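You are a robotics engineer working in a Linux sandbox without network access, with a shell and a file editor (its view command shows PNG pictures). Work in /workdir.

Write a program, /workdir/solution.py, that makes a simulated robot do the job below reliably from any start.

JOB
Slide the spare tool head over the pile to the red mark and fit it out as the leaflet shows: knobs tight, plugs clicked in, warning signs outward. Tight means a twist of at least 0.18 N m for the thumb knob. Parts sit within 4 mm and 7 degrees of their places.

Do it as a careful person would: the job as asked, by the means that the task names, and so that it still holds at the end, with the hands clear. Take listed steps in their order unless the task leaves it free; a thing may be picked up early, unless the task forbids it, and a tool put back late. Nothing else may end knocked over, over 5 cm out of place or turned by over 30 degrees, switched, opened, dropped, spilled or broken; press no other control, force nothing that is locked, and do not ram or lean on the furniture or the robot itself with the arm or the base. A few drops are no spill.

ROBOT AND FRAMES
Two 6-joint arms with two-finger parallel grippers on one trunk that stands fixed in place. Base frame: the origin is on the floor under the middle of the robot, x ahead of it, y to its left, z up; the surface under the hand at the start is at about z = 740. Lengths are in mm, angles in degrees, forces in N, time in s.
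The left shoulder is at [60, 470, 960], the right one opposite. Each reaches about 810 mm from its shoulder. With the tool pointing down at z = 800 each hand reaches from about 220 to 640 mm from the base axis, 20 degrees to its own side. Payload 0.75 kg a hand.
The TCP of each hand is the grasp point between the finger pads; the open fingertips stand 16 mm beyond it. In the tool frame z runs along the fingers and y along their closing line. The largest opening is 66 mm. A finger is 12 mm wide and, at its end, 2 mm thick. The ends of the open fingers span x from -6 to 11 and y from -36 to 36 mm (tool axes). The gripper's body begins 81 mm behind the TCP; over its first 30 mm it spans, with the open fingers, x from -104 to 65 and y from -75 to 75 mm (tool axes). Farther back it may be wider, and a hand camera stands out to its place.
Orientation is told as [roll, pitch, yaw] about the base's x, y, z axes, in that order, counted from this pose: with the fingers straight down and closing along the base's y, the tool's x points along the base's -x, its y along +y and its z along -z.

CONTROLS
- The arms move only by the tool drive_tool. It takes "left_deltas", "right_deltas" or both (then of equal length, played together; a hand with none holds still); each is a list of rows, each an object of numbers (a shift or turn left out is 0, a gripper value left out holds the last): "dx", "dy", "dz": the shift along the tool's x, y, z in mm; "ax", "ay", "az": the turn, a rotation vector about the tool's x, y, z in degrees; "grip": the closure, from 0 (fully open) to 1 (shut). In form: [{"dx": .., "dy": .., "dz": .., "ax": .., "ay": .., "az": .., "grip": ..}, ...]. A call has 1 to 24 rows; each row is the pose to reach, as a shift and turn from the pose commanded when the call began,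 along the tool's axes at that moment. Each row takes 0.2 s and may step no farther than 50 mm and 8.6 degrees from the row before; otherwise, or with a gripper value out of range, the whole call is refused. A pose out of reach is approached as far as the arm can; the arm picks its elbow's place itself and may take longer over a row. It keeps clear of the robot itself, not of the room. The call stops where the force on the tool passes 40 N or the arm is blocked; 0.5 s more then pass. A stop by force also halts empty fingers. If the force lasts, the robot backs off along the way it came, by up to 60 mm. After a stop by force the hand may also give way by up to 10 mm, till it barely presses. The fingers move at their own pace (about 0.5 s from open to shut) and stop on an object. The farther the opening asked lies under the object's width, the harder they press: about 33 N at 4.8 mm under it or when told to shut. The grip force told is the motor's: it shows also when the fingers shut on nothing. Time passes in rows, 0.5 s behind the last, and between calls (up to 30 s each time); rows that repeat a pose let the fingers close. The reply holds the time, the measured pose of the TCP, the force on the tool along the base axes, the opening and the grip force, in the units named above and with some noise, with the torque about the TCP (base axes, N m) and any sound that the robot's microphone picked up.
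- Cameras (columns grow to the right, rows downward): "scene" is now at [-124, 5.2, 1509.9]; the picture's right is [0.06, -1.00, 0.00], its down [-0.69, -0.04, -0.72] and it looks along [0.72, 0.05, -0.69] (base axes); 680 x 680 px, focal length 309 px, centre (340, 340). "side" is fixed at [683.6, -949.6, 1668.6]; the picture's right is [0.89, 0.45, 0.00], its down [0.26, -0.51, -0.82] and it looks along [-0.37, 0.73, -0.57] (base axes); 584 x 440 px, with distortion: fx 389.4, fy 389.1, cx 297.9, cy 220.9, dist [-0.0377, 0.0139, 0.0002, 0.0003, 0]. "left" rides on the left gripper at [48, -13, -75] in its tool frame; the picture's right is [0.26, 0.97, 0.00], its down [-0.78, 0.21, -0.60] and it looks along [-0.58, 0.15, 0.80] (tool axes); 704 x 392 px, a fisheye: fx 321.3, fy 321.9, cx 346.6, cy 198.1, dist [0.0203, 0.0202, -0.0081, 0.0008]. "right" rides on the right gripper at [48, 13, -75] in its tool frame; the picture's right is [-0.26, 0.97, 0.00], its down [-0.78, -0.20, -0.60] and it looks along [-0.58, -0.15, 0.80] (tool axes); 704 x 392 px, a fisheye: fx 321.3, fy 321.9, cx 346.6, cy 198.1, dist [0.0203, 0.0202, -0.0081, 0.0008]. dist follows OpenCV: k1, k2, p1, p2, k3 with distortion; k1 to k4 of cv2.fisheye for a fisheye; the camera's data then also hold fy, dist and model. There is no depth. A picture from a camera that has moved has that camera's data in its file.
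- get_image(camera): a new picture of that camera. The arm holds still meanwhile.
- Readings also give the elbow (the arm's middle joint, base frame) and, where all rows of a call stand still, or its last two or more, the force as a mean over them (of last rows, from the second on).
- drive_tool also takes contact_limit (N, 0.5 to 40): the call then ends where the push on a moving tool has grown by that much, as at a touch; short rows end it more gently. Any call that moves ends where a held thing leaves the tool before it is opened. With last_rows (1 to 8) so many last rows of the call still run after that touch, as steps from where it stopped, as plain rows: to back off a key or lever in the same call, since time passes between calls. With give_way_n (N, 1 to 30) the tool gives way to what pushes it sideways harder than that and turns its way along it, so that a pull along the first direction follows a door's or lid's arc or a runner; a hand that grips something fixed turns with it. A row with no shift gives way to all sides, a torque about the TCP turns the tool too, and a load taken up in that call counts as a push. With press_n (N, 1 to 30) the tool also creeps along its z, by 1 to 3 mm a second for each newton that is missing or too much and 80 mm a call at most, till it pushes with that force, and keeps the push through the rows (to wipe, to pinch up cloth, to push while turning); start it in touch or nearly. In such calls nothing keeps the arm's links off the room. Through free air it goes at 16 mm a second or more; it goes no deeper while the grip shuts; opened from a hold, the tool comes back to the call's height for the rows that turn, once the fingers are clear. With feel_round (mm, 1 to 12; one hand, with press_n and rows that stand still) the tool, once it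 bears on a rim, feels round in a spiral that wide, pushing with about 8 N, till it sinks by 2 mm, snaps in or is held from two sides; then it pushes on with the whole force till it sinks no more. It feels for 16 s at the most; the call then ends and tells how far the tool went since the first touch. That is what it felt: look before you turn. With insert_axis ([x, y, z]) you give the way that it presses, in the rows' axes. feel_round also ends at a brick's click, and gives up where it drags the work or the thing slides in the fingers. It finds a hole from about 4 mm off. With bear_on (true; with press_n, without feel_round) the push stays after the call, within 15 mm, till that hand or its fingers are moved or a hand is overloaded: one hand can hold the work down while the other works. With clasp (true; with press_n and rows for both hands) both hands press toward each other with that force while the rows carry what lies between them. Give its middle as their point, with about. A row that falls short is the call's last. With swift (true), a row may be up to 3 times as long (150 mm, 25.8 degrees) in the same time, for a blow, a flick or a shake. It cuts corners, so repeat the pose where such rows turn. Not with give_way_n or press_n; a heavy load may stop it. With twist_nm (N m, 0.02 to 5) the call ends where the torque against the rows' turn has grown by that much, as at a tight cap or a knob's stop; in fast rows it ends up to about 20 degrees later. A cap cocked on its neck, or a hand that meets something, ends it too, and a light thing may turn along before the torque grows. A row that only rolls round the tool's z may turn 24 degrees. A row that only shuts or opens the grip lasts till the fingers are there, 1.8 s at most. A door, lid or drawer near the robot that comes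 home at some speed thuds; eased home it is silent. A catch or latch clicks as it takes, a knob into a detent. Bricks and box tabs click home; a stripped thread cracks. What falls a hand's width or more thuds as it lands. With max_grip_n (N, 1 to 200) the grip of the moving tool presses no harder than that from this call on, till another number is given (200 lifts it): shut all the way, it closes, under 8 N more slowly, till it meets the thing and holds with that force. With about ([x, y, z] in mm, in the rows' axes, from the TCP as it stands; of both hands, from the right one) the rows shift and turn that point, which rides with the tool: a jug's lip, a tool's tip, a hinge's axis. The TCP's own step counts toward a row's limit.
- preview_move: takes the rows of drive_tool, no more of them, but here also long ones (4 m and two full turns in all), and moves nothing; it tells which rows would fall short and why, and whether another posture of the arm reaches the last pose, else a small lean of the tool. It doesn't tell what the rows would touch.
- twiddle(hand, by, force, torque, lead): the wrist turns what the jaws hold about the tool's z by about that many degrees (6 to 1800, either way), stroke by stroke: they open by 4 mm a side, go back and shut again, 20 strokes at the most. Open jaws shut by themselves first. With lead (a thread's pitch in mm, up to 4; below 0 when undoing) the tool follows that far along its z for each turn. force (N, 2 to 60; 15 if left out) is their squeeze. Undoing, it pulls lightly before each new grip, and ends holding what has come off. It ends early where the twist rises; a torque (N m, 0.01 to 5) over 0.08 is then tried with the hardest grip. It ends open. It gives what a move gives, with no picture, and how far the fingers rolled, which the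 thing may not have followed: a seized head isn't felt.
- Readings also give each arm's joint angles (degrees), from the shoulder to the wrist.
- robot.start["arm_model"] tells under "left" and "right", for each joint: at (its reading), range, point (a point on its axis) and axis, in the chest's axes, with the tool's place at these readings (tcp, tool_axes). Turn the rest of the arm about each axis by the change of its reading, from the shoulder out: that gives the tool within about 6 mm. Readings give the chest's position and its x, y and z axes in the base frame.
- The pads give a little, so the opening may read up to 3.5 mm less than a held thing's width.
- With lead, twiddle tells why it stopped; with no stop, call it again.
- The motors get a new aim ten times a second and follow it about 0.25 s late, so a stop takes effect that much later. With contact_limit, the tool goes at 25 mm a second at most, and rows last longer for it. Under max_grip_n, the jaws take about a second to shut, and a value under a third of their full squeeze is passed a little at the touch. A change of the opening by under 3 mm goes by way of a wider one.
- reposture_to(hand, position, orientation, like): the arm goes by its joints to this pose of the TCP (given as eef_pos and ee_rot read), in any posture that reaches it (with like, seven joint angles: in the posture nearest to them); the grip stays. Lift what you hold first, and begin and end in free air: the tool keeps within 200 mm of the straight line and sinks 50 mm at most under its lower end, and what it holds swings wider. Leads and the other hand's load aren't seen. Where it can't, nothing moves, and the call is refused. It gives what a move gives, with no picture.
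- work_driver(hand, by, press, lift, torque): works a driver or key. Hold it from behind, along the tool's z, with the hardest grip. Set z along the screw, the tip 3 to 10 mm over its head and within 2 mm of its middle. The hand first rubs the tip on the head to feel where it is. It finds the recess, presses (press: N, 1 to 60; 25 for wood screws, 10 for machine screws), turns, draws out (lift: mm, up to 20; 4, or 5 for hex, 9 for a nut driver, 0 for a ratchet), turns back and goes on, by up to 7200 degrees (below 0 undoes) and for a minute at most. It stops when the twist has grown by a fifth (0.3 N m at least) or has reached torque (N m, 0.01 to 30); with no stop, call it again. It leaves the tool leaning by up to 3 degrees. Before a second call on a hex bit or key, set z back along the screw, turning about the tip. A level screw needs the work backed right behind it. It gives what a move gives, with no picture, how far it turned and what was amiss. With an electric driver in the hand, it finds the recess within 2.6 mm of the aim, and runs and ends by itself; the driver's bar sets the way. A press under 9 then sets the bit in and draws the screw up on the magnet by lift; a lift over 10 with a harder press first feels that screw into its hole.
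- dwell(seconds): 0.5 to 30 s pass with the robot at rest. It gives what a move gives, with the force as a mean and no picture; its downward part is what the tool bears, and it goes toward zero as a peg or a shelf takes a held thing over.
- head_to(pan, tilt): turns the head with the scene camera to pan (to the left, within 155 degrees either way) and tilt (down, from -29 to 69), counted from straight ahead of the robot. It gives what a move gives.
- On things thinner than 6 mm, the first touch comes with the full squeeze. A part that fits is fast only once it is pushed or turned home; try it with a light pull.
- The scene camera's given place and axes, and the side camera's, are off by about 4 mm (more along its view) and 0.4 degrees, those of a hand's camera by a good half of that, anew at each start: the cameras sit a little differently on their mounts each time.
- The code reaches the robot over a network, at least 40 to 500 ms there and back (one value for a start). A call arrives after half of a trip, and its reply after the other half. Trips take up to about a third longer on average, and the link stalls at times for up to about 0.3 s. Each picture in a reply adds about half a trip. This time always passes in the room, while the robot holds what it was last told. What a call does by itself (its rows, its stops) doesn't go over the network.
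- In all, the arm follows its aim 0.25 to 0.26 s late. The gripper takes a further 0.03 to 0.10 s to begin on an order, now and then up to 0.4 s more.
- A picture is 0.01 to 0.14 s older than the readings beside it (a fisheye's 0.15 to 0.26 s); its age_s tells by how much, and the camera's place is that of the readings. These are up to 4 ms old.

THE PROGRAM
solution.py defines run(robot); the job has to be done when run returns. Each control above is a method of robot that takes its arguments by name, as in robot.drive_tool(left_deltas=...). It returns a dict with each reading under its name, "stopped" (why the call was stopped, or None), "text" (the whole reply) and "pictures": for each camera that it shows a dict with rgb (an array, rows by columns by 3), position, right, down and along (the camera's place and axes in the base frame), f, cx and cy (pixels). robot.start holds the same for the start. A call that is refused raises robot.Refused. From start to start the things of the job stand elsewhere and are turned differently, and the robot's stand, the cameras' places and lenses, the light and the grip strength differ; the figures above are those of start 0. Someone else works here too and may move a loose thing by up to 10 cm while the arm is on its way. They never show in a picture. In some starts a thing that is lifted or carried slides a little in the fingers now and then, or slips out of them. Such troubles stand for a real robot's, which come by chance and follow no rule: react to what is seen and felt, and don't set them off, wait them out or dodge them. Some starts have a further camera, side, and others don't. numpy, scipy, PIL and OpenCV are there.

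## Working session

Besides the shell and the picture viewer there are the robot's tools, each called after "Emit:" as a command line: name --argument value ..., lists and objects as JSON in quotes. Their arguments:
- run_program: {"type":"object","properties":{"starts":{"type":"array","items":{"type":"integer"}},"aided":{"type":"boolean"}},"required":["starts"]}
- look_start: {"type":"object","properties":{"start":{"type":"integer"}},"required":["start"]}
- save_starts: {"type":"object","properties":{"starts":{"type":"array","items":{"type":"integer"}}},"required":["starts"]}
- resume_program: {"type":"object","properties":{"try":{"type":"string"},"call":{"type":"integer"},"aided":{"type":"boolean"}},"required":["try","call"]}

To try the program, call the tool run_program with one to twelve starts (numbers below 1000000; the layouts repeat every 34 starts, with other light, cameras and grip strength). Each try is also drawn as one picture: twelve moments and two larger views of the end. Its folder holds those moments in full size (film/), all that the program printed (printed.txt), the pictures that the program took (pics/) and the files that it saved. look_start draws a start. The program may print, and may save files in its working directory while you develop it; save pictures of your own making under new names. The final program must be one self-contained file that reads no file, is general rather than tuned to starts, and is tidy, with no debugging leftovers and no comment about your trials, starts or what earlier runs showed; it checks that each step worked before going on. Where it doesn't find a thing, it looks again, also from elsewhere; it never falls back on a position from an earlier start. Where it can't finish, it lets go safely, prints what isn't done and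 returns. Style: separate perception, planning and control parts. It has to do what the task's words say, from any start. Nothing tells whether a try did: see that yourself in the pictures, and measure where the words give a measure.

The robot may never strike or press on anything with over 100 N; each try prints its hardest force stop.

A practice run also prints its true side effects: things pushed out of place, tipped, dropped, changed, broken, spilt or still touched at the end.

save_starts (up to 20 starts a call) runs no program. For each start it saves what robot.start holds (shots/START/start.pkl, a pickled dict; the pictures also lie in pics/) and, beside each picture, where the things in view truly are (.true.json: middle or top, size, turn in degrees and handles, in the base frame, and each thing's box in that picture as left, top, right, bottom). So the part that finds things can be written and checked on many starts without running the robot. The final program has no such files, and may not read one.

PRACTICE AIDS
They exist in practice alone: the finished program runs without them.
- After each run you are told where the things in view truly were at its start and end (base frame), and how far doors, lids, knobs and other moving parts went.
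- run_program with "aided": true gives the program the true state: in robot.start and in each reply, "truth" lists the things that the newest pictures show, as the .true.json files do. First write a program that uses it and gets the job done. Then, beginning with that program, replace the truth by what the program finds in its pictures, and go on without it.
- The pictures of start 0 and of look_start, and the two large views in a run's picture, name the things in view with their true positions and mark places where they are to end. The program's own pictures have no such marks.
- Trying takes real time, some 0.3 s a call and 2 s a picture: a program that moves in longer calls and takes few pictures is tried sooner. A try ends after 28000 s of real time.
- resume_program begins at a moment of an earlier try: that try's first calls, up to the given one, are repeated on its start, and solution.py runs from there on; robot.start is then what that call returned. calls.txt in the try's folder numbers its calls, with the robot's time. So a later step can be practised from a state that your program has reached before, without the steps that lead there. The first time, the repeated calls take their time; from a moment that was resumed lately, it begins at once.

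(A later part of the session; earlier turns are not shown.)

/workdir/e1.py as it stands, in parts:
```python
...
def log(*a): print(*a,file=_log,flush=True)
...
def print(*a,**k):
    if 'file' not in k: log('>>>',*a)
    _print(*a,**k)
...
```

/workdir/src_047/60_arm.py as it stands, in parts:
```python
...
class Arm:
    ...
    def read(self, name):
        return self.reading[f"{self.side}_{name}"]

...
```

```bash
cd /workdir; cat src/60_arm.py src/30_bench.py; cat e3.py; cat st.py
```

```text
# =============================================================================
# Control: one arm
# =============================================================================

class Arm:
    """Moves one arm in the fixture's frame, allowing for the sag and play of its joints.

    A joint rests while its aim lies within its play of a certain lead over it, and is
    dragged along beyond that. Within the play it creeps slowly toward the middle.
    """

    SAG = vec(0, 2.65, 0.8, 0, 1.5, 0)                  # degrees per metre of lever
    PLAY, PLAY_BY_LEVER = vec(0.15, 0.1, 0.52, 0.12, 0.28, 0.2), vec(0, 1.8, 0, 0, 0, 0)
    CREEP = vec(0.07, 0.02, 0.11, 0.04, 0.11, 0.07)     # share of the way to the middle, per second
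    STIFFNESS = vec(100, 280, 500, 20, 55, 20)          # N m per radian

    def __init__(self, robot, side):
        self.robot, self.side = robot, side
        self.outward = outward(side)
        self.linkage = Linkage(vec(*robot.start["chest position"]) + robot.start["arm_model"][side]["point"][1])
        self._note(robot.start)
        camera = View(robot.start["pictures"][side]).read_pose
        mount = pose((47.6, -12.8 * self.outward, -75), self.read_tool[:3, :3].T @ camera[:3, :3])
        self.camera_offset = camera[:3, 3] - apply(self.read_tool, mount[:3, 3])
        self.calibration = Calibration(self.linkage, mount)
        self.command = self.read_tool       # the pose that the robot was last told, in its base frame
        self.bias = np.zeros(6)             # what the last moves added to the joints' leads
        self.drift = np.eye(4)              # what the last picture added to the calibration
        self.adrift = True                  # whether the command is known only roughly, as after a stop
        self.closure = 0.0
        self.clicked = False                # whether a click was heard since this was last reset

    # -- readings ----------------------------------------------------------------

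    def _note(self, reading):
        self.reading = reading
        self.joints, self.read_at = self.linkage.joints(self.read_tool), time.process_time()

    def read(self, name):
        return self.reading[f"{self.side}_{name}"]

    @property
    def read_tool(self):
        axes = Rotation.from_euler("xyz", self.read("ee_rot"), degrees=True).as_matrix() @ DOWNWARD
        return pose(self.read("eef_pos"), axes)

    @property
    def tool(self):
        return self.drift @ self.calibration.tool(self.joints)

    @property
    def width(self):
        return self.read("width")

    @property
    def twist(self):
        """The torque that the hand gives about its own axis, in N m."""
        return -float(self.read("moment") @ self.read_tool[:3, 2])

    def picture(self):
        """A view from the hand's camera, posed by the calibration."""
        view = View(self.robot.get_image(camera=self.side)["pictures"][self.side], self.width)
        flange = shifted(view.read_pose, -self.camera_offset) @ inverse(self.calibration.read_mount)
        self.joints, self.read_at = self.linkage.joints(flange), time.process_time()
        view.pose = self.drift @ self.calibration.camera(self.joints)
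        view.mount = self.calibration.seen_mount
        return view

    # -- the joints' sag and play ------------------------------------------------

    def _slack(self, joints, force=0 * UP):
        """How far each joint's aim leads it at rest under a force, and its play about that."""
        levers = self.linkage.jacobian(joints)[:3] * np.degrees(0.001)
        give = np.degrees(force @ levers / self.STIFFNESS)
        return self.SAG * levers[2] + give, self.PLAY - self.PLAY_BY_LEVER * levers[2]

    def _aim(self, joints, sense=0.0, force=0 * UP):
        """The command under which the joints, moving in this sense, come to rest here."""
        lead, play = self._slack(joints, force)
        return self.linkage.tool(joints + lead + play * sense)

    def _learn_bias(self, before, commands):
        """A joint that the last row dragged along shows where the edge of its play is."""
        lead, play = self._slack(self.joints)
        middles = self.linkage.joints(np.array(commands)) - lead - self.bias
        for middle in middles:
            before = before.clip(middle - play, middle + play)
        miss, strain = before - self.joints, middles[-1] - self.joints
        if np.abs(miss).max() < 1.0:
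            gain = 0.2 * miss * (np.abs(middles[-1] - before) > 0.99 * play)
            self.bias = (self.bias + gain.clip(strain - play, strain + play)).clip(-0.5, 0.5)

    def _joints_for(self, tools):
        return self.calibration.joints(inverse(self.drift) @ np.array(tools))

    # -- commands ----------------------------------------------------------------

    def drive(self, aims, **options):
        """Run through the commands, a row or more for each. False if the robot stopped short."""
        poses, last, before = [], self.command, self.joints
        longest = 3 if options.get("swift") else 1
        for aim in aims:
            step = twist_between(last, aim)
            count = 1 + int(max(norm(step[:3]) / 49, norm(step[3:]) / 8.5) / longest)
            poses += [blend(last, aim, (i + 1) / count) for i in range(count)]
            last = aim
        while poses:
            count = 8 if longest > 1 and norm(twist_between(self.command, poses[:8][-1])[3:]) > 100 else 24
            steps = [inverse(self.command) @ p for p in poses[:count]]
            rows = [dict(zip(("dx", "dy", "dz", "ax", "ay", "az", "grip"),
                             map(float, np.r_[step[:3, 3], turn_vector(step), self.closure])))
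                    for step in steps]
            self._note(self.robot.drive_tool(**{f"{self.side}_deltas": rows}, **options))
            self.clicked |= any(line.startswith("heard") and ("snap" in line or "click" in line)
                                for line in self.reading["text"].splitlines())
            if self.reading["stopped"] or "out of reach" in self.reading["text"]:
                self.command, self.adrift = self.read_tool, True
                return False
            self.command, poses = poses[:count][-1], poses[count:]
        self._learn_bias(before, aims)
        return True

    def anchor(self, tool):
        """Go to a pose by the joints; from then on the command is known."""
        self.command, self.adrift = self._aim(self._joints_for(tool)), False
        angles = Rotation.from_matrix(self.command[:3, :3] @ DOWNWARD).as_euler("xyz", degrees=True)
        try:
            self._note(self.robot.reposture_to(hand=self.side, position=self.command[:3, 3].tolist(),
                                               orientation=angles.tolist(), like=self.read("joint angles")))
        except self.robot.Refused:
            self.command, self.adrift = self.read_tool, True

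    def travel(self, tools, force=0 * UP, swift=False, pace=45.0):
        """Pass through the poses, joint by joint, bearing down with a force."""
        aims, last = [], self.joints
        for joints in self._joints_for(tools):
            change = joints - last
            sweep = self.linkage.jacobian(last + change / 2) @ change
            count = 1 + int(max(norm(sweep[:3]) / pace, norm(sweep[3:]) / (22 if swift else 8.3)))
            sense = (change / 0.1).clip(-1, 1)
            aims += [self._aim(last + change * (i + 1) / count, sense, force) for i in range(count)]
            last = joints
        return self.drive(aims + aims[-1:], swift=swift)

    def line(self, goal, pace=12.0):
        """Go to a pose in a straight line."""
        start = self.tool
        count = 1 + int(norm(goal[:3, 3] - start[:3, 3]) / pace)
        return self.travel([blend(start, goal, (i + 1) / count) for i in range(count)])

    def glide(self, shift, point=PINCH, pace=8.0):
        """Shift a point of the tool in a straight line, and leave the commanded turn as it is.

        This is the arm's steadiest motion. The rows are found by trying them on the
        model of the joints.
        """
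        command, joints, start = self.command, self.joints, apply(self.tool, point)
        lead, play = self._slack(joints)
        strain = self.linkage.joints(command) - lead - self.bias - joints
        joints = joints + strain.clip(-play, play) * self.CREEP * min(4.0, time.process_time() - self.read_at + 0.4)
        swing, heeded = self.linkage.jacobian(joints)[:3, 0], np.eye(3)
        if abs(shift @ unit(swing)) < 0.35:     # the waist is left in the middle of its play
            command, heeded = shifted(command, -strain[0] * swing), heeded - np.outer(unit(swing), unit(swing))
        aims, count = [], 1 + int(norm(shift) / pace)
        for i in range(count):
            for _ in range(60):
                middle = self.linkage.joints(command) - lead - self.bias
                rest = (joints + (middle - joints) * self.CREEP / count).clip(middle - play, middle + play)
                reached = apply(self.drift @ self.calibration.tool(rest), point)
                miss = heeded @ (start + shift * (i + 1) / count - reached)
                if norm(miss) < 0.08 or self.linkage.stretch(command) > self.linkage.FULL_STRETCH:
                    break
                command = shifted(command, 0.45 * miss @ self.calibration.stand[:3, :3])
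            aims.append(command)
            joints = rest
        if not self.drive(aims):
            raise Trouble(f"the {self.side} hand was stopped")

    def settle(self, goal, point, slack, tries=3):
        """Glide till a point of the tool is within slack (along x, y and z) of the goal."""
        for _ in range(tries):
            miss = goal - apply(self.tool, point)
            if norm(miss / slack) <= 1:
                return
            self.glide(miss, point)

    def press(self, force, rows=3):
        """Bear on what the tool touches with about this force; 0 takes all strain off the joints."""
        sense = np.sign(force @ self.linkage.jacobian(self.joints)[:3])
        aim = self._aim(self.joints, sense, force)
        return self.drive([blend(self.command, aim, min(1.0, (i + 1) / 2)) for i in range(rows)])

    def touch_down(self, force):
        """Creep down till the tool bears on something with about this force."""
        for _ in range(6):
            height = self.tool[2, 3]
            self.press(-force * UP)
            if self.tool[2, 3] > height - 0.8:
                return

    def set_opening(self, width, squeeze=None):
        """Open or shut the fingers where the hand stands."""
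        closure, self.closure = self.closure, float(np.clip(1 - width / OPENING, 0, 1))
        if squeeze:
            self.drive([self.command] * 2, max_grip_n=squeeze)
        elif closure != self.closure:
            self.drive([self.command] * 2)


class Part:
    """One part, with the best belief of its pose."""

    def __init__(self, kind, where):
        self.kind, self.pose = kind, where
        self.seat = None            # the number of its place, once it is fitted
        self.fast = False           # whether it has clicked in, or been turned tight
        self.mishaps = {side: np.zeros(len(kind.grasps)) for side in SIDES}     # by hand and grasp

    @property
    def thing(self):
        return self.kind.body, self.pose

    @property
    def middle(self):
        return apply(self.pose, self.kind.middle)

    @property
    def upright(self):
        return bool(self.pose[2, 2] > 0.97)

    @property
    def shows_yaw(self):
        return bool(not self.kind.round or abs(self.pose[2, 2]) < 0.97)


class Bench:
    """What is known of the work, in the fixture's frame. A thing is a (body, pose)."""

    def __init__(self, base):
        self.base = base            # the robot's base
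        self.head = np.eye(4)
        self.leaflet = LEAFLET_ROOM, np.eye(4)
        self.parts = []

    def fixture(self):
        return [(HEAD, self.head), (FRAME, np.eye(4)), (RACKS, np.eye(4))]

    def part_things(self, *but):
        return [part.thing for part in self.parts if part not in but]

    def things(self, *but):
        return self.fixture() + self.part_things(*but)

    def grounded(self, points):
        """The points, moved onto what a loose part can rest on there: the table, the racks and the like."""
        points = points * (1, 1, 0)
        for body, where in self.fixture():
            for corners in body.hull_corners[:2]:
                low, high = apply(where, [corners.min(0), corners.max(0)])
                points[((points > low) & (points < high))[..., :2].all(-1) & (points[..., 2] < high[2]), 2] = high[2]
        return points

    def depth(self, kind, where):
        """How far a part's foot is under the ground about it, as in a hole or a slot."""
        skin = apply(where, kind.skin)
        foot = skin[skin[:, 2] < skin[:, 2].min() + 0.2].mean(0, keepdims=True)
        return (self.grounded(foot) - foot)[0, 2]

    def settled(self, kind, where, steepest):
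        """The pose, lowered and tilted by up to some angle, at which a part rests on the ground."""
        skin, ahead = apply(where, kind.skin), heading(where[:3, 2])
        centre = skin.mean(0)
        tilts = [0 * UP]
        if np.ptp(self.grounded(skin)[:, 2]) > 0:
            tilts += [angle * rot_z(ahead + aside)[:, 0]
                      for angle in range(5, steepest + 1, 5) for aside in range(0, 360, 45)]
        points = (skin - centre) @ Rotation.from_rotvec(tilts, degrees=True).as_matrix().swapaxes(1, 2) + centre
        lifts = (self.grounded(points) - points)[..., 2].max(1)
        least = (lifts + 0.03 * np.linalg.norm(tilts, axis=1)).argmin()
        return nudged(where, np.r_[lifts[least] * UP, tilts[least]], centre)

    def ground(self, spacing):
        x, y = np.meshgrid(np.arange(*TABLE_XS, spacing), np.arange(*TABLE_YS, spacing), indexing="ij")
        return self.grounded(np.stack([x, y, 0.0 * x], -1))

    def move_head(self, distance):
        """The head has moved along its rails, and the fitted parts with it."""
        self.head = shifted(self.head, (0, distance, 0))
        for part in self.parts:
            if part.seat is not None:
                part.pose = shifted(part.pose, (0, distance, 0))

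    @property
    def head_miss(self):
        """What the head has to move along y to stand at the mark."""
        return -TRAVEL - self.head[1, 3]

    def seat(self, kind, number):
        return self.head @ kind.seats[number]

    def loose(self, kind):
        return [part for part in self.parts if part.kind is kind and part.seat is None]

    def slack(self, kinds):
        """The parts of these kinds that are in their seats, but have still to be turned or pressed home."""
        return [part for part in self.parts
                if part.kind in kinds and part.kind.bite and part.seat is not None and not part.fast]

    def missing(self, kind):
        return len(kind.seats) - sum(part.kind is kind for part in self.parts)

    def free_seats(self, kind):
        taken = [part.seat for part in self.parts if part.kind is kind]
        return [number for number in range(len(kind.seats)) if number not in taken]
def _work(j):
    j.locate(); j.survey(); j.slide_head(1.5)
    hard=[p for p in j.bench.parts if in_lane(p) and Delivery(j.planners,p).plan(0)[1]==np.inf and Delivery(j.planners,p).plan(len(p.kind.seats)-1)[1]==np.inf]
    log('hard',[ab[p.kind.name] for p in hard])
    k=hard[0].kind if hard else SEPARATOR
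    if hard:
        k.seats=k.seats; keep=[p for p in j.bench.loose(k) if p is not hard[0]]
        for p,n in zip(keep,[0]): p.seat=1-int(hard[0].middle[1]>0); p.fast=True
    j.fit_all(k)
    j.fit_all(GUARD)
Job.work=_work
"entry statistics: python st.py RUN.."
import sys,glob,re,numpy as np,collections
np.set_printoptions(suppress=True,precision=1,linewidth=170)
D=collections.defaultdict(list); S=[]
for r in sys.argv[1:]:
  for d in sorted(glob.glob(f'runs/{r}*')):
    L=open(d+'/log.txt').read().split('\n'); k=None
    for i,l in enumerate(L):
        if l.startswith('== '): w=l.split(); k=w[1]; side=w[3][0] if len(w)>3 else ''; first=True
        elif 'tip to' in l and L[i-1].startswith('   settle'):
            n=np.array(re.findall(r'-?\d+\.\d',l),float); s=np.array(re.findall(r'-?\d+\.\d',L[i-1]),float)[3:]
            m=n[3:6]-n[:3]; o=1 if side=='l' else -1
            D[k].append((first,m[2]<2.5,*m,*s,m[1]*o,s[1]*o)); first=False
for k,v in D.items():
    v=np.array(v); f=v[v[:,0]>0]; ok=v[v[:,1]>0]
    print(k,'first',int(f[:,1].sum()),'/',len(f),'all',len(v),'in: mean',ok[:,[2,8,4]].mean(0),'sd',ok[:,2:5].std(0),'hover mean',v[:,[5,9,7]].mean(0),'sd',v[:,5:8].std(0))
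```

```bash
cd /workdir; cat > st2.py <<'E'
import sys,glob,re,numpy as np,collections
np.set_printoptions(suppress=True,precision=1,linewidth=170)
num=lambda l:np.array(re.findall(r'-?\d+\.\d',l),float)
R=[]
for r in sys.argv[2:]:
  for d in sorted(glob.glob(f'runs/{r}*')):
    L=open(d+'/log.txt').read().split('\n'); k=None; base=None
    for i,l in enumerate(L):
        if l.startswith('located'): base=num(l)[1:]
        if l.startswith('== ') and len(l.split())>8 and l.split()[5]=='g': w=l.split(); k=w[1]; side=w[3][0]; n_=0; desc=' '.join(w[6:9]); head=l
        elif 'tip to' in l and L[i-1].startswith('   settle'):
            n=num(l); s=num(L[i-1])[3:]; h=num(L[i+1].split('held')[-1]) if 'held' in L[i+1] else np.zeros(6)
            nxt=num(L[i+2]) if 'tip to' in L[i+2] else None
            ok=nxt is None or nxt[2]<n[2]
            n_+=1; R.append((k,d[5:],side,desc,n_,ok,n[:2],n[3:6]-n[:3],s,h[:6],-base[0]))
for k in sys.argv[1].split(','):
    last=None
    rows=[r for r in R if r[0]==k]
    if k.upper()==k: continue
    print('##',k,len(rows),'first ok',sum(r[5] and r[4]==1 for r in rows),'/',sum(r[4]==1 for r in rows))
    for j,r in enumerate(rows):
        if r[5] and r[4]==1 and k!='sg': continue
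        print(r[1] if r[4]==1 else ' '*len(r[1]),(r[2]+' '+r[3]+f' x{r[10]:.0f}' if r[4]==1 else '').ljust(26),r[4],'OK' if r[5] else '--',r[6],r[7],r[9] if k=='sg' else '')
E
python st2.py sg 047 048 049 | cut -c1-150
```

```text
## sg 33 first ok 8 / 14
047_start0 l 178 0/-45 44/14 x498     1 OK [0. 0.] [-0.  -0.4 -0.4] [-0.1 -0.   0.4  0.   0.3  0.1]
047_start19 r 7 10/90 10/90 x492       1 OK [0. 0.] [-0.3  0.3 -0.6] [-0.  -0.1  0.6 -0.1 -0.1 -0. ]
047_start4 r 193 1/45 40/-51 x537     1 -- [0. 0.] [ 0.6 -2.1  5.2] [-0.3 -0.1  0.   0.3  5.5 -0.8]
                                      2 -- [0. 0.] [ 0.7 -1.5  5.1] [ 0.6 -0.2 -1.8 -0.1  0.7 -0.1]
                                      3 -- [0.6 0. ] [ 0.  -0.3  3.9] [ 0.  -0.3  0.1 -0.3  2.3 -0.1]
                                      4 -- [0.3 2. ] [ 0.3 -3.   5.2] [-0.7  0.1 -1.   0.   2.9 -0.8]
                                      5 -- [-0.3  2. ] [ 0.9 -1.   5.6] [-0.3  0.1 -0.   0.2  0.7 -0.2]
                                      6 -- [-0.6  0. ] [ 0.5 -2.3  5. ] [-0.5  0.  -0.2  0.3  1.5 -0.3]
                                      7 -- [-0.3 -2. ] [-0.3 -0.3  0. ] [-0.   0.1 -0.3  0.1 -1.6 -0.1]
                                      8 OK [ 0.3 -2. ] [ 0.4 -0.4 -0.4] [-0.2  0.1  0.2  0.2 -0.1 -0.3]
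                                      9 -- [0. 0.] [-0.3  0.   0.7] [-0.5  0.1  0.8  0.2  0.2 -0.5]
                                      10 OK [0. 0.] [-1.3  0.4 -2.3] [-0.9  0.4  2.7  0.3  3.6 -1. ]
048_start12 r 202 1/45 40/-51 x589     1 OK [0. 0.] [-0.4  0.3 -0.2] [ 0.1  0.  -0.  -0.1  0.1  0. ]
048_start16 r 8 20/90 20/90 x481       1 -- [0. 0.] [-0.1  0.4  1.7] [ 0.4  0.1 -0.8 -0.1  1.   0.3]
                                       2 OK [0. 0.] [-0.6 -0.1 -1.1] [-0.1 -0.1  0.2  0.1 -0.2  0. ]
048_start3 r 11 50/90 50/90 x502      1 -- [0. 0.] [-0.   0.1  0.5] [-1.2 -0.4  1.2 -0.9 -5.3  0.4]
                                      2 OK [0. 0.] [-1.2 -0.5 -4.7] [ 0.5  0.1 -0.3 -0.1  0.4  0. ]
048_start7 l 178 0/-45 57/9 x531      1 OK [0. 0.] [-0.6  0.3 -1.7] [-0.4 -0.   0.4 -0.1 -0.7 -0. ]
                                      2 OK [0. 0.] [-0.1  0.4  0.5] [ 0.   0.1 -0.1 -0.1 -0.5 -0. ]
048_start9 r 8 20/90 20/90 x497       1 -- [0. 0.] [1.7 0.2 1. ] [-1.  -0.2 -2.8 -0.2 -2.9 -0.2]
                                      2 -- [0. 0.] [-0.1  0.1 -0.4] [-0.5  0.  -0.2 -0.2  4.2  0.1]
                                      3 OK [0.6 0. ] [0.2 1.2 3.4] [ 2.  -0.   4.6 -0.6 -1.9  0.4]
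049_start35 r 9 30/90 30/90 x534       1 OK [0. 0.] [-0.4  0.5 -0.8] [ 0.1  0.  -0.1  0.2  0.7 -0. ]
049_start36 r 9 30/90 30/90 x490       1 OK [0. 0.] [-0.2  0.1  1. ] [ 0.1 -0.   0.3 -0.3  0.9  0. ]
049_start39 r 10 40/90 40/90 x485      1 OK [0. 0.] [-0.9  0.2  1.4] [ 0.6  0.1 -0.7 -0.2 -0.1  0.1]
049_start40 r 8 20/90 20/90 x416       1 -- [0. 0.] [-0.2  0.5  0. ] [-0.4 -0.  -0.1 -0.2  3.8  0.1]
                                       2 OK [0. 0.] [-0.1  0.3  0. ] [ 0.   0.1 -0.3 -0.3  0.  -0.1]
049_start42 r 8 20/90 20/90 x490       1 OK [0. 0.] [ 0.6 -1.1  1. ] [0. 0. 0. 0. 0. 0.]
                                       2 -- [0. 0.] [ 1.4 -0.5  3.4] [ 0.4 -0.1 -0.6 -0.2 -3.4  0.8]
                                       3 -- [0. 0.] [ 0.5 -0.7  0.5] [-0.1 -0.  -0.5 -0.9  5.1 -0.3]
                                       4 -- [0.6 0. ] [ 0.6 -0.7  2.1] [ 0.4 -0.1 -0.4  0.3 -6.1  0.3]
                                       5 OK [0.3 2. ] [-0.4 -1.3 -0.7] [0. 0. 0. 0. 0. 0.]
049_start45 r 193 0/45 40/-51 x595     1 -- [0. 0.] [ 0.7 -0.6  1.2] [-0.9  0.3  0.2  0.7 -3.5  0.2]
```

```bash
cd /workdir; python st2.py vv,bn,ls,fs,tk,ss,rg 047 048 049 | cut -c1-120 | awk 'BEGIN{n=0} {print}' | head -150
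```

```text
## vv 42 first ok 12 / 18
047_start11 l 32 50/-90 50/-30 x596    1 -- [0. 0.] [ 0.5 -1.   4.4] 
                                       2 -- [0. 0.] [ 0.4 -0.2  6.7] 
                                       3 OK [1. 0.] [ 0.  -0.   1.8] 
047_start19 r 32 50/80 50/100 x492     1 -- [0. 0.] [0.3 0.1 2.6] 
                                       2 OK [0. 0.] [-0.1 -0.   1.2] 
048_start11 l 12 60/0 60/-20 x596      1 -- [0. 0.] [0.2 0.5 3.7] 
                                       2 -- [0. 0.] [ 1.2 -1.2  5.6] 
                                       3 -- [1. 0.] [-0.3 -0.7  4.1] 
                                       4 -- [0.5 0.9] [1.7 1.  5.4] 
                                       5 OK [-0.5  0.9] [-0.9 -0.5 -1.7] 
048_start11 l 33 30/-101 60/-20 x596   1 -- [0. 0.] [ 1.9 -0.4  5.3] 
                                       2 -- [0. 0.] [ 0.5 -1.3  4.3] 
                                       3 -- [1. 0.] [ 1.8 -0.7  5.8] 
                                       4 -- [0.5 0.9] [ 0.1 -2.   4. ] 
                                       5 OK [-0.5  0.9] [-0.6 -0.7  1. ] 
048_start9 l 1 50/-90 50/160 x497     1 -- [0. 0.] [ 1.1 -1.9  3.2] 
                                      2 OK [0. 0.] [-0.2 -0.3  0.2] 
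049_start40 l 32 33/115 50/-20 x416    1 -- [0. 0.] [ 3.  -0.   6.4] 
                                       2 -- [0. 0.] [ 1.4 -0.7  5.7] 
                                       3 -- [1. 0.] [-0.3 -1.9  4.6] 
                                       4 -- [0.5 0.9] [ 0.9 -1.8  5.1] 
                                       5 -- [-0.5  0.9] [ 0.4 -1.9  3.4] 
                                       6 -- [-1.  0.] [ 0.4 -0.8  2.4] 
                                       7 -- [-0.5 -0.9] [2.1 1.4 4.4] 
                                       8 -- [ 0.5 -0.9] [2.4 0.3 5.3] 
                                       9 -- [2. 0.] [ 1.3 -1.8  6.7] 
                                       10 -- [1.5 1.3] [ 2.5 -2.   6.1] 
                                       11 -- [0.3 2. ] [ 2.2 -0.6  5.8] 
                                       12 -- [-1.   1.7] [ 0.3 -1.9  3.6] 
                                       13 OK [-1.9  0.7] [ 0.7 -0.6  0.6] 
## bn 38 first ok 27 / 31
049_start36 l 30 30/-10 30/-50 x490    1 -- [0. 0.] [ 1.7 -2.2  4.9] 
                                       2 -- [0. 0.] [ 0.5 -1.2  2.8] 
                                       3 -- [1. 0.] [ 1.8 -2.3  4.1] 
                                       4 -- [0.5 0.9] [ 0.7 -1.   2.6] 
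                                       5 OK [-0.5  0.9] [ 0.6 -1.6  3.2] 
049_start39 l 28 10/-20 10/-20 x485    1 -- [0. 0.] [-0.5 -0.1 13.4] 
049_start45 l 31 40/-0 40/-40 x595     1 -- [0. 0.] [ 1.  -1.3  2.5] 
                                       2 OK [0. 0.] [ 0.1 -0.7  1.8] 
049_start45 l 33 39/104 60/10 x595     1 -- [0. 0.] [ 0.  -0.4  2.3] 
                                       2 -- [0. 0.] [ 0.6 -1.8  4.1] 
                                       3 OK [1. 0.] [-1.4 -0.4 -1.2] 
## ls 42 first ok 26 / 32
047_start11 l 10 40/-110 40/-40 x596   1 -- [0. 0.] [1.  0.  2.3] 
                                       2 OK [0. 0.] [0.  0.3 0.3] 
047_start11 l 53 50/-40 50/-20 x596    1 -- [0. 0.] [ 0.5 -0.9  3. ] 
                                       2 -- [0. 0.] [ 0.8 -0.   2.9] 
                                       3 -- [1. 0.] [ 3.7 -0.1  6. ] 
                                       4 OK [0.5 0.9] [-0.7  0.2 -0.3] 
048_start7 l 10 40/-100 40/-60 x531   1 -- [0. 0.] [ 1.8 -1.3  6.8] 
                                      2 OK [0. 0.] [-1.2  1.  -2.1] 
049_start35 l 74 51/-8 50/-50 x534     1 -- [0. 0.] [ 0.9 -1.   9.5] 
                                       2 -- [0. 0.] [ 0.8 -0.1  2.8] 
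                                       3 OK [1. 0.] [-0.2  1.5 -3.6] 
049_start36 l 10 40/-100 40/-60 x490   1 -- [0. 0.] [ 0.8 -0.2  2.2] 
                                       2 -- [0. 0.] [ 1.  -0.9  3.2] 
                                       3 OK [1. 0.] [-0.2  0.9 -1.4] 
049_start45 l 53 50/-40 50/-20 x595    1 -- [0. 0.] [ 0.8 -1.   3.4] 
                                       2 OK [0. 0.] [-0.5 -0.1  1.1] 
## fs 32 first ok 32 / 32
## tk 34 first ok 30 / 32
048_start9 l 9 30/-60 30/-50 x497     1 -- [0. 0.] [ 2.2 -2.5  4.5] 
                                      2 OK [0. 0.] [ 0.3 -0.4  1.8] 
049_start40 r 7 10/50 10/50 x416       1 -- [0. 0.] [0.9 1.3 1.7] 
                                       2 OK [0. 0.] [-0.3 -0.3  1.1] 
## ss 35 first ok 31 / 33
048_start11 r 8 20/18 20/-0 x596       1 -- [0. 0.] [0.4 0.2 3.6] 
                                       2 OK [0. 0.] [0.9 0.4 2.8] 
048_start16 r 8 20/167 20/-0 x481      1 -- [0. 0.] [0.7 0.5 3.4] 
                                       2 OK [0. 0.] [-0.7 -0.8  1.4] 
## rg 31 first ok 22 / 26
047_start19 r 93 30/-90 30/90 x492     1 -- [0. 0.] [1.4 2.1 5.3] 
                                       2 -- [0. 0.] [0.8 2.4 5.1] 
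                                       3 OK [1. 0.] [-1.  -0.5 -1. ] 
048_start7 r 92 20/90 20/90 x531      1 -- [0. 0.] [1.7 1.4 4.9] 
                                      2 OK [0. 0.] [ 0.2 -0.8  0. ] 
049_start36 l 92 20/-90 20/-90 x490    1 -- [0. 0.] [ 1.9 -2.5  4.1] 
                                       2 OK [0. 0.] [ 0.1 -0.   0.3] 
049_start39 r 92 20/90 20/90 x485      1 -- [0. 0.] [0.1 1.4 5.2] 
                                       2 OK [0. 0.] [-0.2 -1.3 -1. ] 
```

```bash
cd /workdir; cat z6.py; cat p1.py | head -40; cat mock.py; cat e6.py; cat src/15_linkage.py | sed -n 1,80p
```

```text
from h1 import *
s=11; a,x,y=HARD[s][0]; B,P,org,p=scene(s,a,x,y)
for q in B.loose(NOZZLE)+B.loose(VALVE):
    if q is not p: n=B.free_seats(q.kind)[0]; q.pose=B.seat(q.kind,n); q.seat=n
B.parts.remove(p)
V=[load(f) for f in sorted(glob.glob('runs/048_start11/cap/*sv*.pkl'))[-3:]]
S=Survey(B,[Part(NOZZLE,pose((120,470,0)))],V)
w=S.find(NOZZLE,1,B.things()+[B.leaflet],True,.42)[0]; print(w); p.pose=w; B.parts.append(p)
D=Delivery(P,p); st=D.start[0]; print('take',min(st.stance(g).cost+st.costs[g] for g in range(len(st.floor))),B.free_seats(NOZZLE))
for seat in (0,1):
    ts,c=D.plan(seat); print(seat,c,[(t.side,t.grasp,d(t.take),d(t.put)) for t in ts])
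ims=[]
for v in V: ims.append(overlay(v,[visible_edges(v,[p.thing])[0]],around(v,p.middle[None],50),s=4))
sheet(ims,cols=3)
from dev import *
from truth import things
from tw import truth_parts
from lay import ab
def setup(s):
    T=things(s); h=[t for t in T if t['name']=='spare tool head'][0]; org=np.array([h['centre'][0]+1,h['centre'][1]-1,740.])
    B=Bench(pose(-org)); B.parts=truth_parts(T,org,globals()); P=[]
    for side,y in(('left',470),('right',-470)):
        C=Calibration(Linkage((60,y,960)),pose((48,0,-75))); C.start_from(B.base); P.append(Planner(side,C,B))
    return B,P,org
def d(st): return f"{angle_between(st.tool[:3,2],-UP):.0f}/{heading(-st.tool[:2,0]):.0f}"
if __name__=='__main__':
  for s in map(int,sys.argv[1:]):
    B,P,org=setup(s); B.head=pose((0,-40,0)); t0=time.time(); out=[]
    for k in KINDS:
        while B.loose(k) and B.free_seats(k):
            r=plan_step(P,k)
            if not r: p=B.loose(k)[0]; n=B.free_seats(k)[0]; out.append(f"{ab[k.name]}{n}:FAIL{p.pose[:2,3].round()}")
            else:
                p,n,ts=r; out.append(f"{ab[k.name]}{n}:"+'+'.join(f"{t.side[0]}{t.cost:.0f}({d(t.take)}>{d(t.put)})" if t.cost>4 else t.side[0] for t in ts))
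            p.pose=B.seat(k,n); p.seat=n
    print(s,org[:2],f'{time.time()-t0:.0f}s',' '.join(out),flush=True)
"smoke test without the simulator: python mock.py START  (uses solution.py as built, vision replaced by belief)"
import sys,os,pickle,copy
S=int(sys.argv[1]); d=f'/tmp/mock_start{S}'; os.makedirs(d,exist_ok=True); src=open('/workdir/solution.py').read()
sys.path.insert(0,'/workdir'); os.chdir('/workdir')
from truth import things as _things
from tw import truth_parts as _tp
_T=_things(S); _LF=pickle.load(open('/workdir/leaflets.pkl','rb')); os.chdir(d)
i=src.find('# experiment harness'); i=i if i>0 else len(src)
exec(compile(src[:i],'/workdir/solution.py','exec'))
_good=lambda:Fit(np.eye(4),.8,150,np.eye(6)*.01)
fit_camera=lambda *a:None; head_shift=lambda *a:0
fit_standing=lambda v,p,*a:(p.pose,_good()); fit_offered=fit_seated=fit_standing; fit_held=lambda v,k,h,s:(h,_good())
Arm.SAG=Arm.PLAY_BY_LEVER=np.zeros(6); Arm.PLAY=np.full(6,1e-3); Arm.STIFFNESS=np.full(6,1e7); Arm._learn_bias=lambda *a:None
class Mock:
    class Refused(Exception): pass
    def __init__(m):
        m.start=pickle.load(open(f'/workdir/shots/{S}/start.pkl','rb')); m.r={k:v for k,v in m.start.items() if k!='pictures'}; m.r.update(stopped=None,text=''); m.stop={}; m.T={}; m.mount={}
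        for s in SIDES:
            m.T[s]=pose(m.r[s+'_eef_pos'],Rotation.from_euler('xyz',m.r[s+'_ee_rot'],degrees=True).as_matrix()@DOWNWARD); m.mount[s]=inverse(m.T[s])@View(m.start['pictures'][s]).read_pose; m.stop[s]=0
    def reply(m,s):
        m.r[s+'_eef_pos']=m.T[s][:3,3].tolist(); m.r[s+'_ee_rot']=Rotation.from_matrix(m.T[s][:3,:3]@DOWNWARD).as_euler('xyz',degrees=True).tolist(); m.r[s+'_moment']=-.5*m.T[s][:3,2]; m.r['time_s']+=1; return dict(m.r)
    def drive_tool(m,left_deltas=None,right_deltas=None,**k):
        s='left' if left_deltas else 'right'; R=(left_deltas or right_deltas); assert len(R)<=24; r=R[-1]
        m.T[s]=m.T[s]@pose((r['dx'],r['dy'],r['dz']),turn((r['ax'],r['ay'],r['az']))); m.r[s+'_width']=max(66*(1-r['grip']),m.stop[s]*(r['grip']>.99)); return m.reply(s)
    def reposture_to(m,hand,position,orientation,like):
        m.T[hand]=pose(position,Rotation.from_euler('xyz',orientation,degrees=True).as_matrix()@DOWNWARD); return m.reply(hand)
    def get_image(m,camera):
        P=m.T[camera]@m.mount[camera]; return dict(pictures={camera:dict(m.start['pictures'][camera],position=P[:3,3],right=P[:3,0],down=P[:3,1],along=P[:3,2])})
M=Mock()
def _pre(name,f):
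    g=getattr(Hand,name)
    def h(s,*a,**k): M.stop[s.side]=f(*a); return g(s,*a,**k)
    setattr(Hand,name,h)
_pre('_grip',lambda p,t,*a:p.kind.widths[t.grasp]); _pre('_stroke',lambda *a:30); _pre('slide',lambda *a:24)
_press=Arm.press
def _p(a,F,*x): r=_press(a,F,*x); a.clicked|=bool(norm(F)); return r
Arm.press=_p
def _locate(j):
    h=[t for t in _T if t['name']=='spare tool head'][0]; org=np.array([h['centre'][0]+1,h['centre'][1]-1,740.]); j.bench.base=pose(-org)
    for H in j.hands.values(): H.calibration.start_from(np.eye(4)); H.anchor(pose(org)@H.rest); H.calibration.start_from(j.bench.base); j.busy=H
    j.bench.parts=_tp(_T,org,globals()); j.bench.leaflet=LEAFLET,_LF.get(S,pose((195,-100,0),rot_z(-3)))
def _again(j,parts,spread=0):
    for p in parts: p.pose=j.bench.settled(p.kind,p.pose,0) if not p.upright else p.pose
Survey.signs_shown=lambda s,w:w; Job.locate=_locate; Job.survey=lambda j:None; Job.search_again=_again
exec(compile('\n'*src[:i].count('\n')+src[i:],'/workdir/solution.py','exec'))
if 'save' in globals(): save=lambda *a,**k:0
run(M)
if os.path.exists('log.txt'): os.system(r"grep '^==\|^>>>\|^  File\|Error\|^real\|^hard' log.txt | cut -c1-120")
START=int(os.getcwd().split('start')[1]); RNG=np.random.default_rng(START)
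wrap_(Arm,'touch_down',lambda r,a,f:log('   touched',round(a._lowest(a.tool),1),a.read('wrist_force')))
def _bite(r,h,part,t):
    if part.kind is GUARD and t.grasp>=148: log('   bite',f2(apply(inverse(h.hold),[(2.5,23.8,FINGERTIP),(2.5,-23.8,FINGERTIP)])[:,0]))
wrap_(Hand,'take',_bite)
def lay(j,part,ok):
    D=Delivery(j.planners,part); spots=[s for s in free_spots(j.bench,part,True) if ok(s)]; RNG.shuffle(spots); best=None
    for s in spots[:25]:
        t=(Transfer if not(part.kind.topples and part.upright) else D.transfer)(D.start,stations(j.planners,part,s,LIFT))
        if best is None or t.cost<best.cost-1.5: best=t
    j.relay(part,best)
def _work6(j):
    if START in (12,): return _work(j)
    j.locate(); j.survey(); j.slide_head(1.5)
    if START in (10,13):
        for i in range(10):
            try:
                j.put_away(); lay(j,j.bench.loose(GUARD)[0],lambda s:True)
            except Trouble as t:
                print('T',t)
                if isinstance(t,Lost): j.search_again([t.part])
        j.fit_all(GUARD)
    else:
        for p,k in zip(j.bench.loose(SEPARATOR),{15:(3,1),18:(4,2),5:(3,4)}[START]):
            try: lay(j,p,lambda s:norm(s[2,:3]-SEPARATOR.rests[k][2,:3])<.05)
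            except Trouble as t: print('T',t); j.put_away()
            j.search_again([p])
        j.fit_all(SEPARATOR)
Job.work=_work6


DOWNWARD = np.diag([-1.0, 1.0, -1.0])       # the tool's axes at roll, pitch and yaw 0


def leaning(azimuth, lean):
    """Tool axes with the fingers pointing down and, by lean, toward an azimuth."""
    return rot_z(azimuth) @ rot_y(-lean) @ DOWNWARD


class Linkage:
    """One arm's joints: waist, shoulder, elbow, forearm roll, wrist pitch, wrist roll."""

    UPPER, FORE, HAND = vec(59.55, 0, 300), 300.0, 199.8
    AXES = np.eye(3)[[2, 1, 1, 2, 1, 2]]
    FULL_STRETCH = 605.4    # from the shoulder to the wrist
    STRETCH = 602.0         # the most that is planned for
    LOWEST, HIGHEST = vec(-170, -100, 5, -168, 10, -168), vec(170, 68, 170, 168, 121, 168)     # with some to spare

    def __init__(self, shoulder):
        self.shoulder = np.array(shoulder, float)

    def frames(self, joints):
        """The frame of each joint, and last that of the tool."""
        links = [0 * UP, self.UPPER, 0 * UP, self.FORE * UP, 0 * UP, self.HAND * UP]
        chain = [pose(self.shoulder)]
        for axis, angle, link in zip(self.AXES, joints, links):
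            chain.append(chain[-1] @ pose(rotation=turn(axis * angle)) @ pose(link))
        return chain

    def tool(self, joints):
        return self.frames(joints)[-1]

    def jacobian(self, joints):
        """Twist of the tool per degree of each joint."""
        *frames, tool = self.frames(joints)
        axes = np.array([f[:3, :3] @ axis for f, axis in zip(frames, self.AXES)])
        levers = tool[:3, 3] - np.array([f[:3, 3] for f in frames])
        return np.c_[np.radians(np.cross(axes, levers)), axes].T

    def wrist(self, tools):
        """The wrist's place as seen from the shoulder; takes stacks of poses too."""
        return tools[..., :3, 3] - self.HAND * tools[..., :3, 2] - self.shoulder

    def stretch(self, tools):
        return np.linalg.norm(self.wrist(tools), axis=-1)

    def joints(self, tools):
        """Joint angles, elbow up, for a pose or a stack of poses."""
        x, y, z = np.moveaxis(self.wrist(tools), -1, 0)
        a, b, c = norm(self.UPPER), self.FORE, self.stretch(tools)
        crank = np.arctan2(self.UPPER[0], self.UPPER[2])
        waist = np.arctan2(y, x)
        rise = np.arccos(np.clip((a * a + c * c - b * b) / (2 * a * c), -1, 1))
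        shoulder = np.arctan2(np.hypot(x, y), z) - rise - crank
        elbow = np.arccos(np.clip((c * c - a * a - b * b) / (2 * a * b), -1, 1)) + crank
        forearm = Rotation.from_euler("ZY", np.stack([waist, shoulder + elbow], -1)).as_matrix()
        m = np.swapaxes(forearm, -1, -2) @ tools[..., :3, :3]
        return np.degrees(np.stack([
            waist, shoulder, elbow, np.arctan2(m[..., 1, 2], m[..., 0, 2]),
            np.arccos(m[..., 2, 2].clip(-1, 1)), np.arctan2(m[..., 2, 1], -m[..., 2, 0])], -1))

    def strain(self, tools, most=1.0):
        """How awkward the poses are: 0 when easy, inf out of reach or near a joint's end."""
        _, shoulder, elbow, *wrist = np.moveaxis(self.joints(tools), -1, 0)
        roll, pitch, spin = np.abs(wrist)
        far, farther = (1 + (self.stretch(tools) - self.STRETCH) / span for span in (57, 20))
        loads = np.array([far, far, far, farther, farther, (shoulder - 55) / 13, (elbow - 135) / 17,
                          (roll - 50) / 55, (32 - pitch) / 18, (pitch - 105) / 17, (spin - 110) / 58])
        return np.where(loads.max(0) <= most, (loads.clip(0) ** 2).sum(0) + (roll + spin) / 200, np.inf)

    def raised(self, tool, rise, spare):
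        """The joints for a pose higher up, drawn toward the shoulder and turned as far as the arm's limits demand."""
        wrist, before = self.wrist(tool) + rise, self.joints(tool)
        room = np.sqrt((self.STRETCH - spare) ** 2 - wrist[2] ** 2)
        level = wrist * (1, 1, 0)
        change = self.joints(shifted(tool, rise - unit(level) * max(0.0, norm(level) - room))) - before
        return (before + (change + 180) % 360 - 180).clip(self.LOWEST, self.HIGHEST)
```

```bash
cd /workdir; sed -n 1,232p src/40_camera.py | sed -n 95,232p; grep -n "def head_shift" -A32 src/42_calibration.py; grep -n "def fit_camera" -A25 src/42_calibration.py; cat src/20_models.py | sed -n 20,61p
```

```text
    """Which points lie behind any of the things, a list of (body, pose)."""
    mask = np.zeros(len(points), bool)
    for body, where in things:
        back = inverse(where)
        mask |= body.hides(apply(back, eye), apply(back, points), grow)
    return mask


def depth_image(view, things, coarseness=3):
    """For each pixel, how far the view reaches before it meets one of the things, a little grown."""
    pixels = np.stack(np.meshgrid(*[np.arange((coarseness - 1) / 2, size, coarseness) for size in view.size]), -1)
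    rays = view.rays(pixels.reshape(-1, 2))
    depth = np.full(len(rays), 5000.0)
    for body, where in things:
        eye, local = apply(inverse(where), view.eye), rays @ where[:3, :3]
        near = np.linalg.norm(np.cross(local, body.middle - eye), axis=1) < body.radius + 2
        depth[near] = np.minimum(depth[near], body.entries(eye, local[near], 1.0).min(0))
    depth = cv2.erode(depth.reshape(pixels.shape[:2]).astype(np.float32), np.ones((2, 2)))
    return cv2.resize(depth, None, fx=coarseness, fy=coarseness, interpolation=cv2.INTER_NEAREST)


def visible_edges(view, things, screens=(), grow=1.0):
    """Edge samples of the things that neither they nor the screens hide from the view."""
    points, tangents = [], []
    for body, where in things:
        p, t = body.outline(apply(inverse(where), view.eye))
        points.append(apply(where, p))
        tangents.append(t @ where[:3, :3].T)
    points, tangents = np.vstack(points), np.vstack(tangents)
    keep = view.shows(view.project(points))
    keep &= np.abs((unit(points - view.eye) * tangents).sum(1)) < 0.97
    points, tangents = points[keep], tangents[keep]
    keep = ~hidden(view.eye, points, things, -0.15) & ~hidden(view.eye, points, screens, grow)
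    return points[keep], tangents[keep]


def edge_normals(view, points, tangents):
    pixels = view.project(points)
    along = unit(view.project(points + 0.2 * tangents) - pixels)
    return pixels, np.stack([-along[..., 1], along[..., 0]], -1)


def edge_agreement(view, pixels, normals, blur=0):
    """Per sample, from -1 to 1: does the picture have an edge of that direction there?"""
    field = (sample(view.grain(blur), pixels).astype(np.float32) - 128) / 127
    nx, ny = normals[..., 0], normals[..., 1]
    return (field[..., 0] * (nx * nx - ny * ny) + field[..., 1] * 2 * nx * ny) * view.shows(pixels)


def nearest_edges(view, pixels, normals, reach):
    """Offset along each normal to the likeliest edge within reach, and its weight."""
    steps = np.arange(-np.ceil(reach) - 1.5, np.ceil(reach) + 1.6, 0.5)
    line = pixels[:, None] + steps[:, None] * normals[:, None]
    along = np.stack([normals[:, 1], -normals[:, 0]], -1)[:, None]
    rows = [sample(view.tone, line + k * along) for k in (-1, 0, 1)]
    mean = sum(rows) / 3
    across = np.sqrt(((mean[:, 2:] - mean[:, :-2]) ** 2).mean(2))
    aside = np.sqrt((((rows[2] - rows[0]) / 2)[:, 1:-1] ** 2).mean(2))
    low, mid, high = across[:, :-2], across[:, 1:-1], across[:, 2:]
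    clarity = (mid ** 2 - 2 * aside[:, 1:-1] ** 2).clip(0) / (mid ** 2 + 0.035 ** 2)
    merit = clarity * mid ** 0.25 * ((mid >= low) & (mid > high))
    merit = merit * np.exp(-0.5 * (steps[2:-2] / (0.7 * reach)) ** 2)
    i, k = np.arange(len(pixels)), merit.argmax(1)
    offsets = steps[2:-2][k]
    for _ in range(2):
        offsets = offsets + edge_centres(view, pixels + offsets[:, None] * normals, normals)
    return offsets, clarity[i, k] * (merit[i, k] > 0)


def edge_centres(view, pixels, normals):
    """Offset along each normal to the middle of the step in light that lies near the pixel."""
    steps = np.arange(-2, 2.1, 0.5)
    line = pixels[:, None] + np.r_[steps - 0.25, 2.25][:, None] * normals[:, None]
    along = np.stack([normals[:, 1], -normals[:, 0]], -1)[:, None]
    rises = np.diff(sum(sample(view.light, line + k * along) for k in (-1, 0, 1)), axis=1)
    weights = (rises * rises[:, 3:6].sum(1, keepdims=True)).sum(2).clip(0) ** 2 + 1e-15
    return weights @ steps / weights.sum(1)


class Fit:
    """Result of an edge fit: the motion found, and how well the picture bears it out."""

    def __init__(self, motion, support, count, covariance):
        self.motion, self.support, self.count = motion, support, count
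        self.covariance = covariance
        self.spread = np.sqrt(np.diag(covariance).clip(0))


def fit_edges(view, points, tangents, pivot, freedom, reaches=(6, 4, 3, 2, 1.5, 1.5)):
    """Move edge samples rigidly till they lie on the picture's edges.

    freedom is a 6 x n matrix: its columns are the twists about the pivot that are
    allowed, each as large as one standard deviation of what is known beforehand.
    """
    count = freedom.shape[1]
    state, covariance, support = np.zeros(count), freedom @ freedom.T, 0.0
    if len(points) < 8:
        return Fit(np.eye(4), 0.0, len(points), covariance)
    for reach in reaches:
        motion = nudged(np.eye(4), freedom @ state, pivot)
        moved = apply(motion, points)
        pixels, normals = edge_normals(view, moved, tangents @ motion[:3, :3].T)
        offsets, weights = nearest_edges(view, pixels, normals, reach)
        weights = weights * view.shows(pixels)
        pull = np.stack([((view.project(moved + 0.1 * axis) - pixels) * normals).sum(1) * 10
                         for axis in np.eye(3)], 1)
        lever = moved - apply(motion, pivot)
        slope = np.c_[pull, np.radians(np.cross(lever, pull))] @ freedom
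        change = np.zeros(count)
        for _ in range(4):
            miss = offsets - slope @ change
            trust = weights / (1 + (miss / (0.45 * reach)) ** 2) ** 2 / max(1.0, 0.5 * reach) ** 2
            info = slope.T @ (slope * trust[:, None]) + np.eye(count)
            change = np.linalg.solve(info, slope.T @ (trust * offsets) - state)
        state += change
        support = float(np.mean(weights * (np.abs(offsets - slope @ change) < 1.0)))
        covariance = freedom @ np.linalg.solve(info, freedom.T)
    return Fit(nudged(np.eye(4), freedom @ state, pivot), support, len(points), covariance)


def best_swing(view, points, tangents, spans, step, blur):
    """Search turns about the eye that bring the edge samples onto edges; best first."""
    pixels, normals = edge_normals(view, points, tangents)
    axes = view.pose[:3, :3].T
    flow = np.stack([view.project(apply(nudged(np.eye(4), np.r_[0, 0, 0, axis], view.eye), points))
                     - pixels for axis in axes], -1)
    grids = [np.arange(-round(s / d), round(s / d) + 1) * d
             for s, d in zip(spans, (step, step, 2 * step))]
    turns = np.stack(np.meshgrid(*grids, indexing="ij"), -1).reshape(-1, 3)
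    scores = np.concatenate([
        edge_agreement(view, pixels + np.einsum("pij,tj->tpi", flow, part), normals, blur).mean(1)
        for part in np.array_split(turns, 1 + len(turns) * len(points) // 400000)])
    best = []
    for i in np.argsort(-scores)[:200]:
        if len(best) < 3 and all(norm(turns[i] - other) > 4 * step for other in best):
            best.append(turns[i])
    return [nudged(np.eye(4), np.r_[0, 0, 0, t @ axes], view.eye) for t in best]

117:def head_shift(view, head, screens):
118-    """How far the head plainly lies along its rails from where it is believed, or 0."""
119-    points, tangents = visible_edges(view, [(HEAD, head)], screens + view.fingers(), 2.0)
120-    across = np.abs(tangents[:, 1]) < 0.8
121-    if across.sum() < 40:
122-        return 0.0
123-    shifts = np.arange(-1.5 * TRAVEL - 2, 4, 0.5) - head[1, 3]
124-    moved = points[across] + shifts[:, None, None] * (0, 1, 0)
125-    scores = edge_agreement(view, *edge_normals(view, moved, tangents[across]), 1.2).mean(1)
126-    plain = scores.max() > max(0.28, 1.4 * scores[np.abs(shifts) < 1.2].max(initial=0))
127-    return shifts[scores.argmax()] if plain else 0.0
128-
129-
130-def fit_mount(view):
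131-    """The camera's pose in the tool's frame, by the edges of the open fingers."""
132-    tool = view.tool
133-    for reaches in ((7, 6, 5), (4, 3, 2, 1.5, 1.5)):
134-        points, tangents = visible_edges(view, fingers_at(tool, view.width))
135-        fit = fit_edges(view, points, tangents, view.eye, np.diag([1, 1, 1, 0.2, 0.2, 0.2]), reaches)
136-        tool = fit.motion @ tool
137-    return inverse(tool) @ view.pose, fit.support
90:def fit_camera(view, things, screens, doubt):
91-    """Correct the view's pose by the edges of things whose places are known."""
92-    slack = np.sqrt(np.diag(doubt))
93-    swing = norm(slack[3:]) + norm(slack[:3]) / 4
94-    freedom = np.linalg.cholesky(4 * doubt)
95-    start, tried = view.pose, []
96-
97-    def edges():
98-        return visible_edges(view, things, list(screens) + view.fingers(), 2.0)
99-
100-    points, tangents = edges()
101-    swings = [np.eye(4)]
102-    if swing > 1.0 and len(points) > 40:
103-        span = min(3 * swing, 9.0)
104-        swings = best_swing(view, points[::2], tangents[::2], (span, span, span), 0.6, 2.0)
105-    for first in swings:
106-        view.pose = inverse(first) @ start
107-        for reaches in ((8, 6, 4), (3, 2, 1.5, 1.5)) if swing > 1.0 else ((4, 3, 2, 1.5, 1.5),):
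108-            fit = fit_edges(view, *edges(), view.eye, freedom, reaches)
109-            view.pose = inverse(fit.motion) @ view.pose
110-        tried.append((fit, view.pose))
111-    fit, found = max(tried, key=lambda pair: pair[0].support)
112-    good = fit.support > 0.45 and fit.count > 60
113-    view.pose = found if good else start
114-    return fit if good else None
115-
    finger = Body(3.0)
    finger.hull(vec((7.7, 0.3, 15.6), (-2, 0.2, 15.2), (7.5, 1.2, 15.6), (-2, 1.2, 15.2),
                    (19, 5.8, -40), (19.2, 24.3, -40), (-27, 7, -52), (-23, 25, -42),
                    (19, 8, -60), (19, 26, -60), (-22, 8, -60), (-22, 26, -60)))
    finger.hull(vec(*[(x, y, z) for x, z in ((18, -39), (25, -45), (27.3, -51), (25, -57), (18, -61))
                      for y in (1.7 - 0.103 * z, 26.2)]))
    finger.box((-21, 19), (8, 26.2), (-82, -60), edges=False)
    finger.lines([(19, 5.8, -39.7), (7.7, 0.3, 15.6), (-2, 0.2, 15.0), (-25.5, 6.7, -48.5)])
    finger.lines([(7.5, 1.1, 15.8), (19.2, 24.3, -40)])
    return finger


def make_palm():
    """The left gripper's body with its two cameras; the right one is its mirror image."""
    palm = Body(10.0)
    palm.hull(vec(*[(x, side * y, z) for x, y in ((21, 75), (-27, 75), (-37, 20))
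                    for side in (1, -1) for z in (-101, -80)]))
    palm.hull(vec(*[(x, y, z) for x, z in ((20, -100), (42, -79), (55, -69), (65, -83), (52, -94))
                    for y in (-25, -4)]))
    palm.hull(vec(*[(x, y, z) for x, z in ((-30, -112), (-64, -117), (-103, -101), (-112, -123),
                                           (-70, -143), (-30, -130)) for y in (-22, 22)]))
    palm.box((-32, 20), (-22, 22), (-150, -101)).box((-26, 26), (-27, 27), (-215, -150))
    return palm


FINGER, PALM = make_finger(), make_palm()
FINGER_SKIN = FINGER.skin(6.0)
PALM_SKINS = {"left": PALM.skin(11.0)}
PALM_SKINS["right"] = PALM_SKINS["left"] * (1, -1, 1)


def fingers_at(tool, width):
    """Both fingers as (body, pose); the second one is the mirror image of the first."""
    return [(FINGER, tool @ pose((0, side * width / 2, 0), np.diag([1, side, 1]))) for side in (1, -1)]


def hand_at(side, tool, width):
    return fingers_at(tool, width) + [(PALM, tool @ pose(rotation=np.diag([1, outward(side), 1])))]


def finger_skins(width):
    return np.vstack([apply(where, FINGER_SKIN) for _, where in fingers_at(np.eye(4), width)])
```

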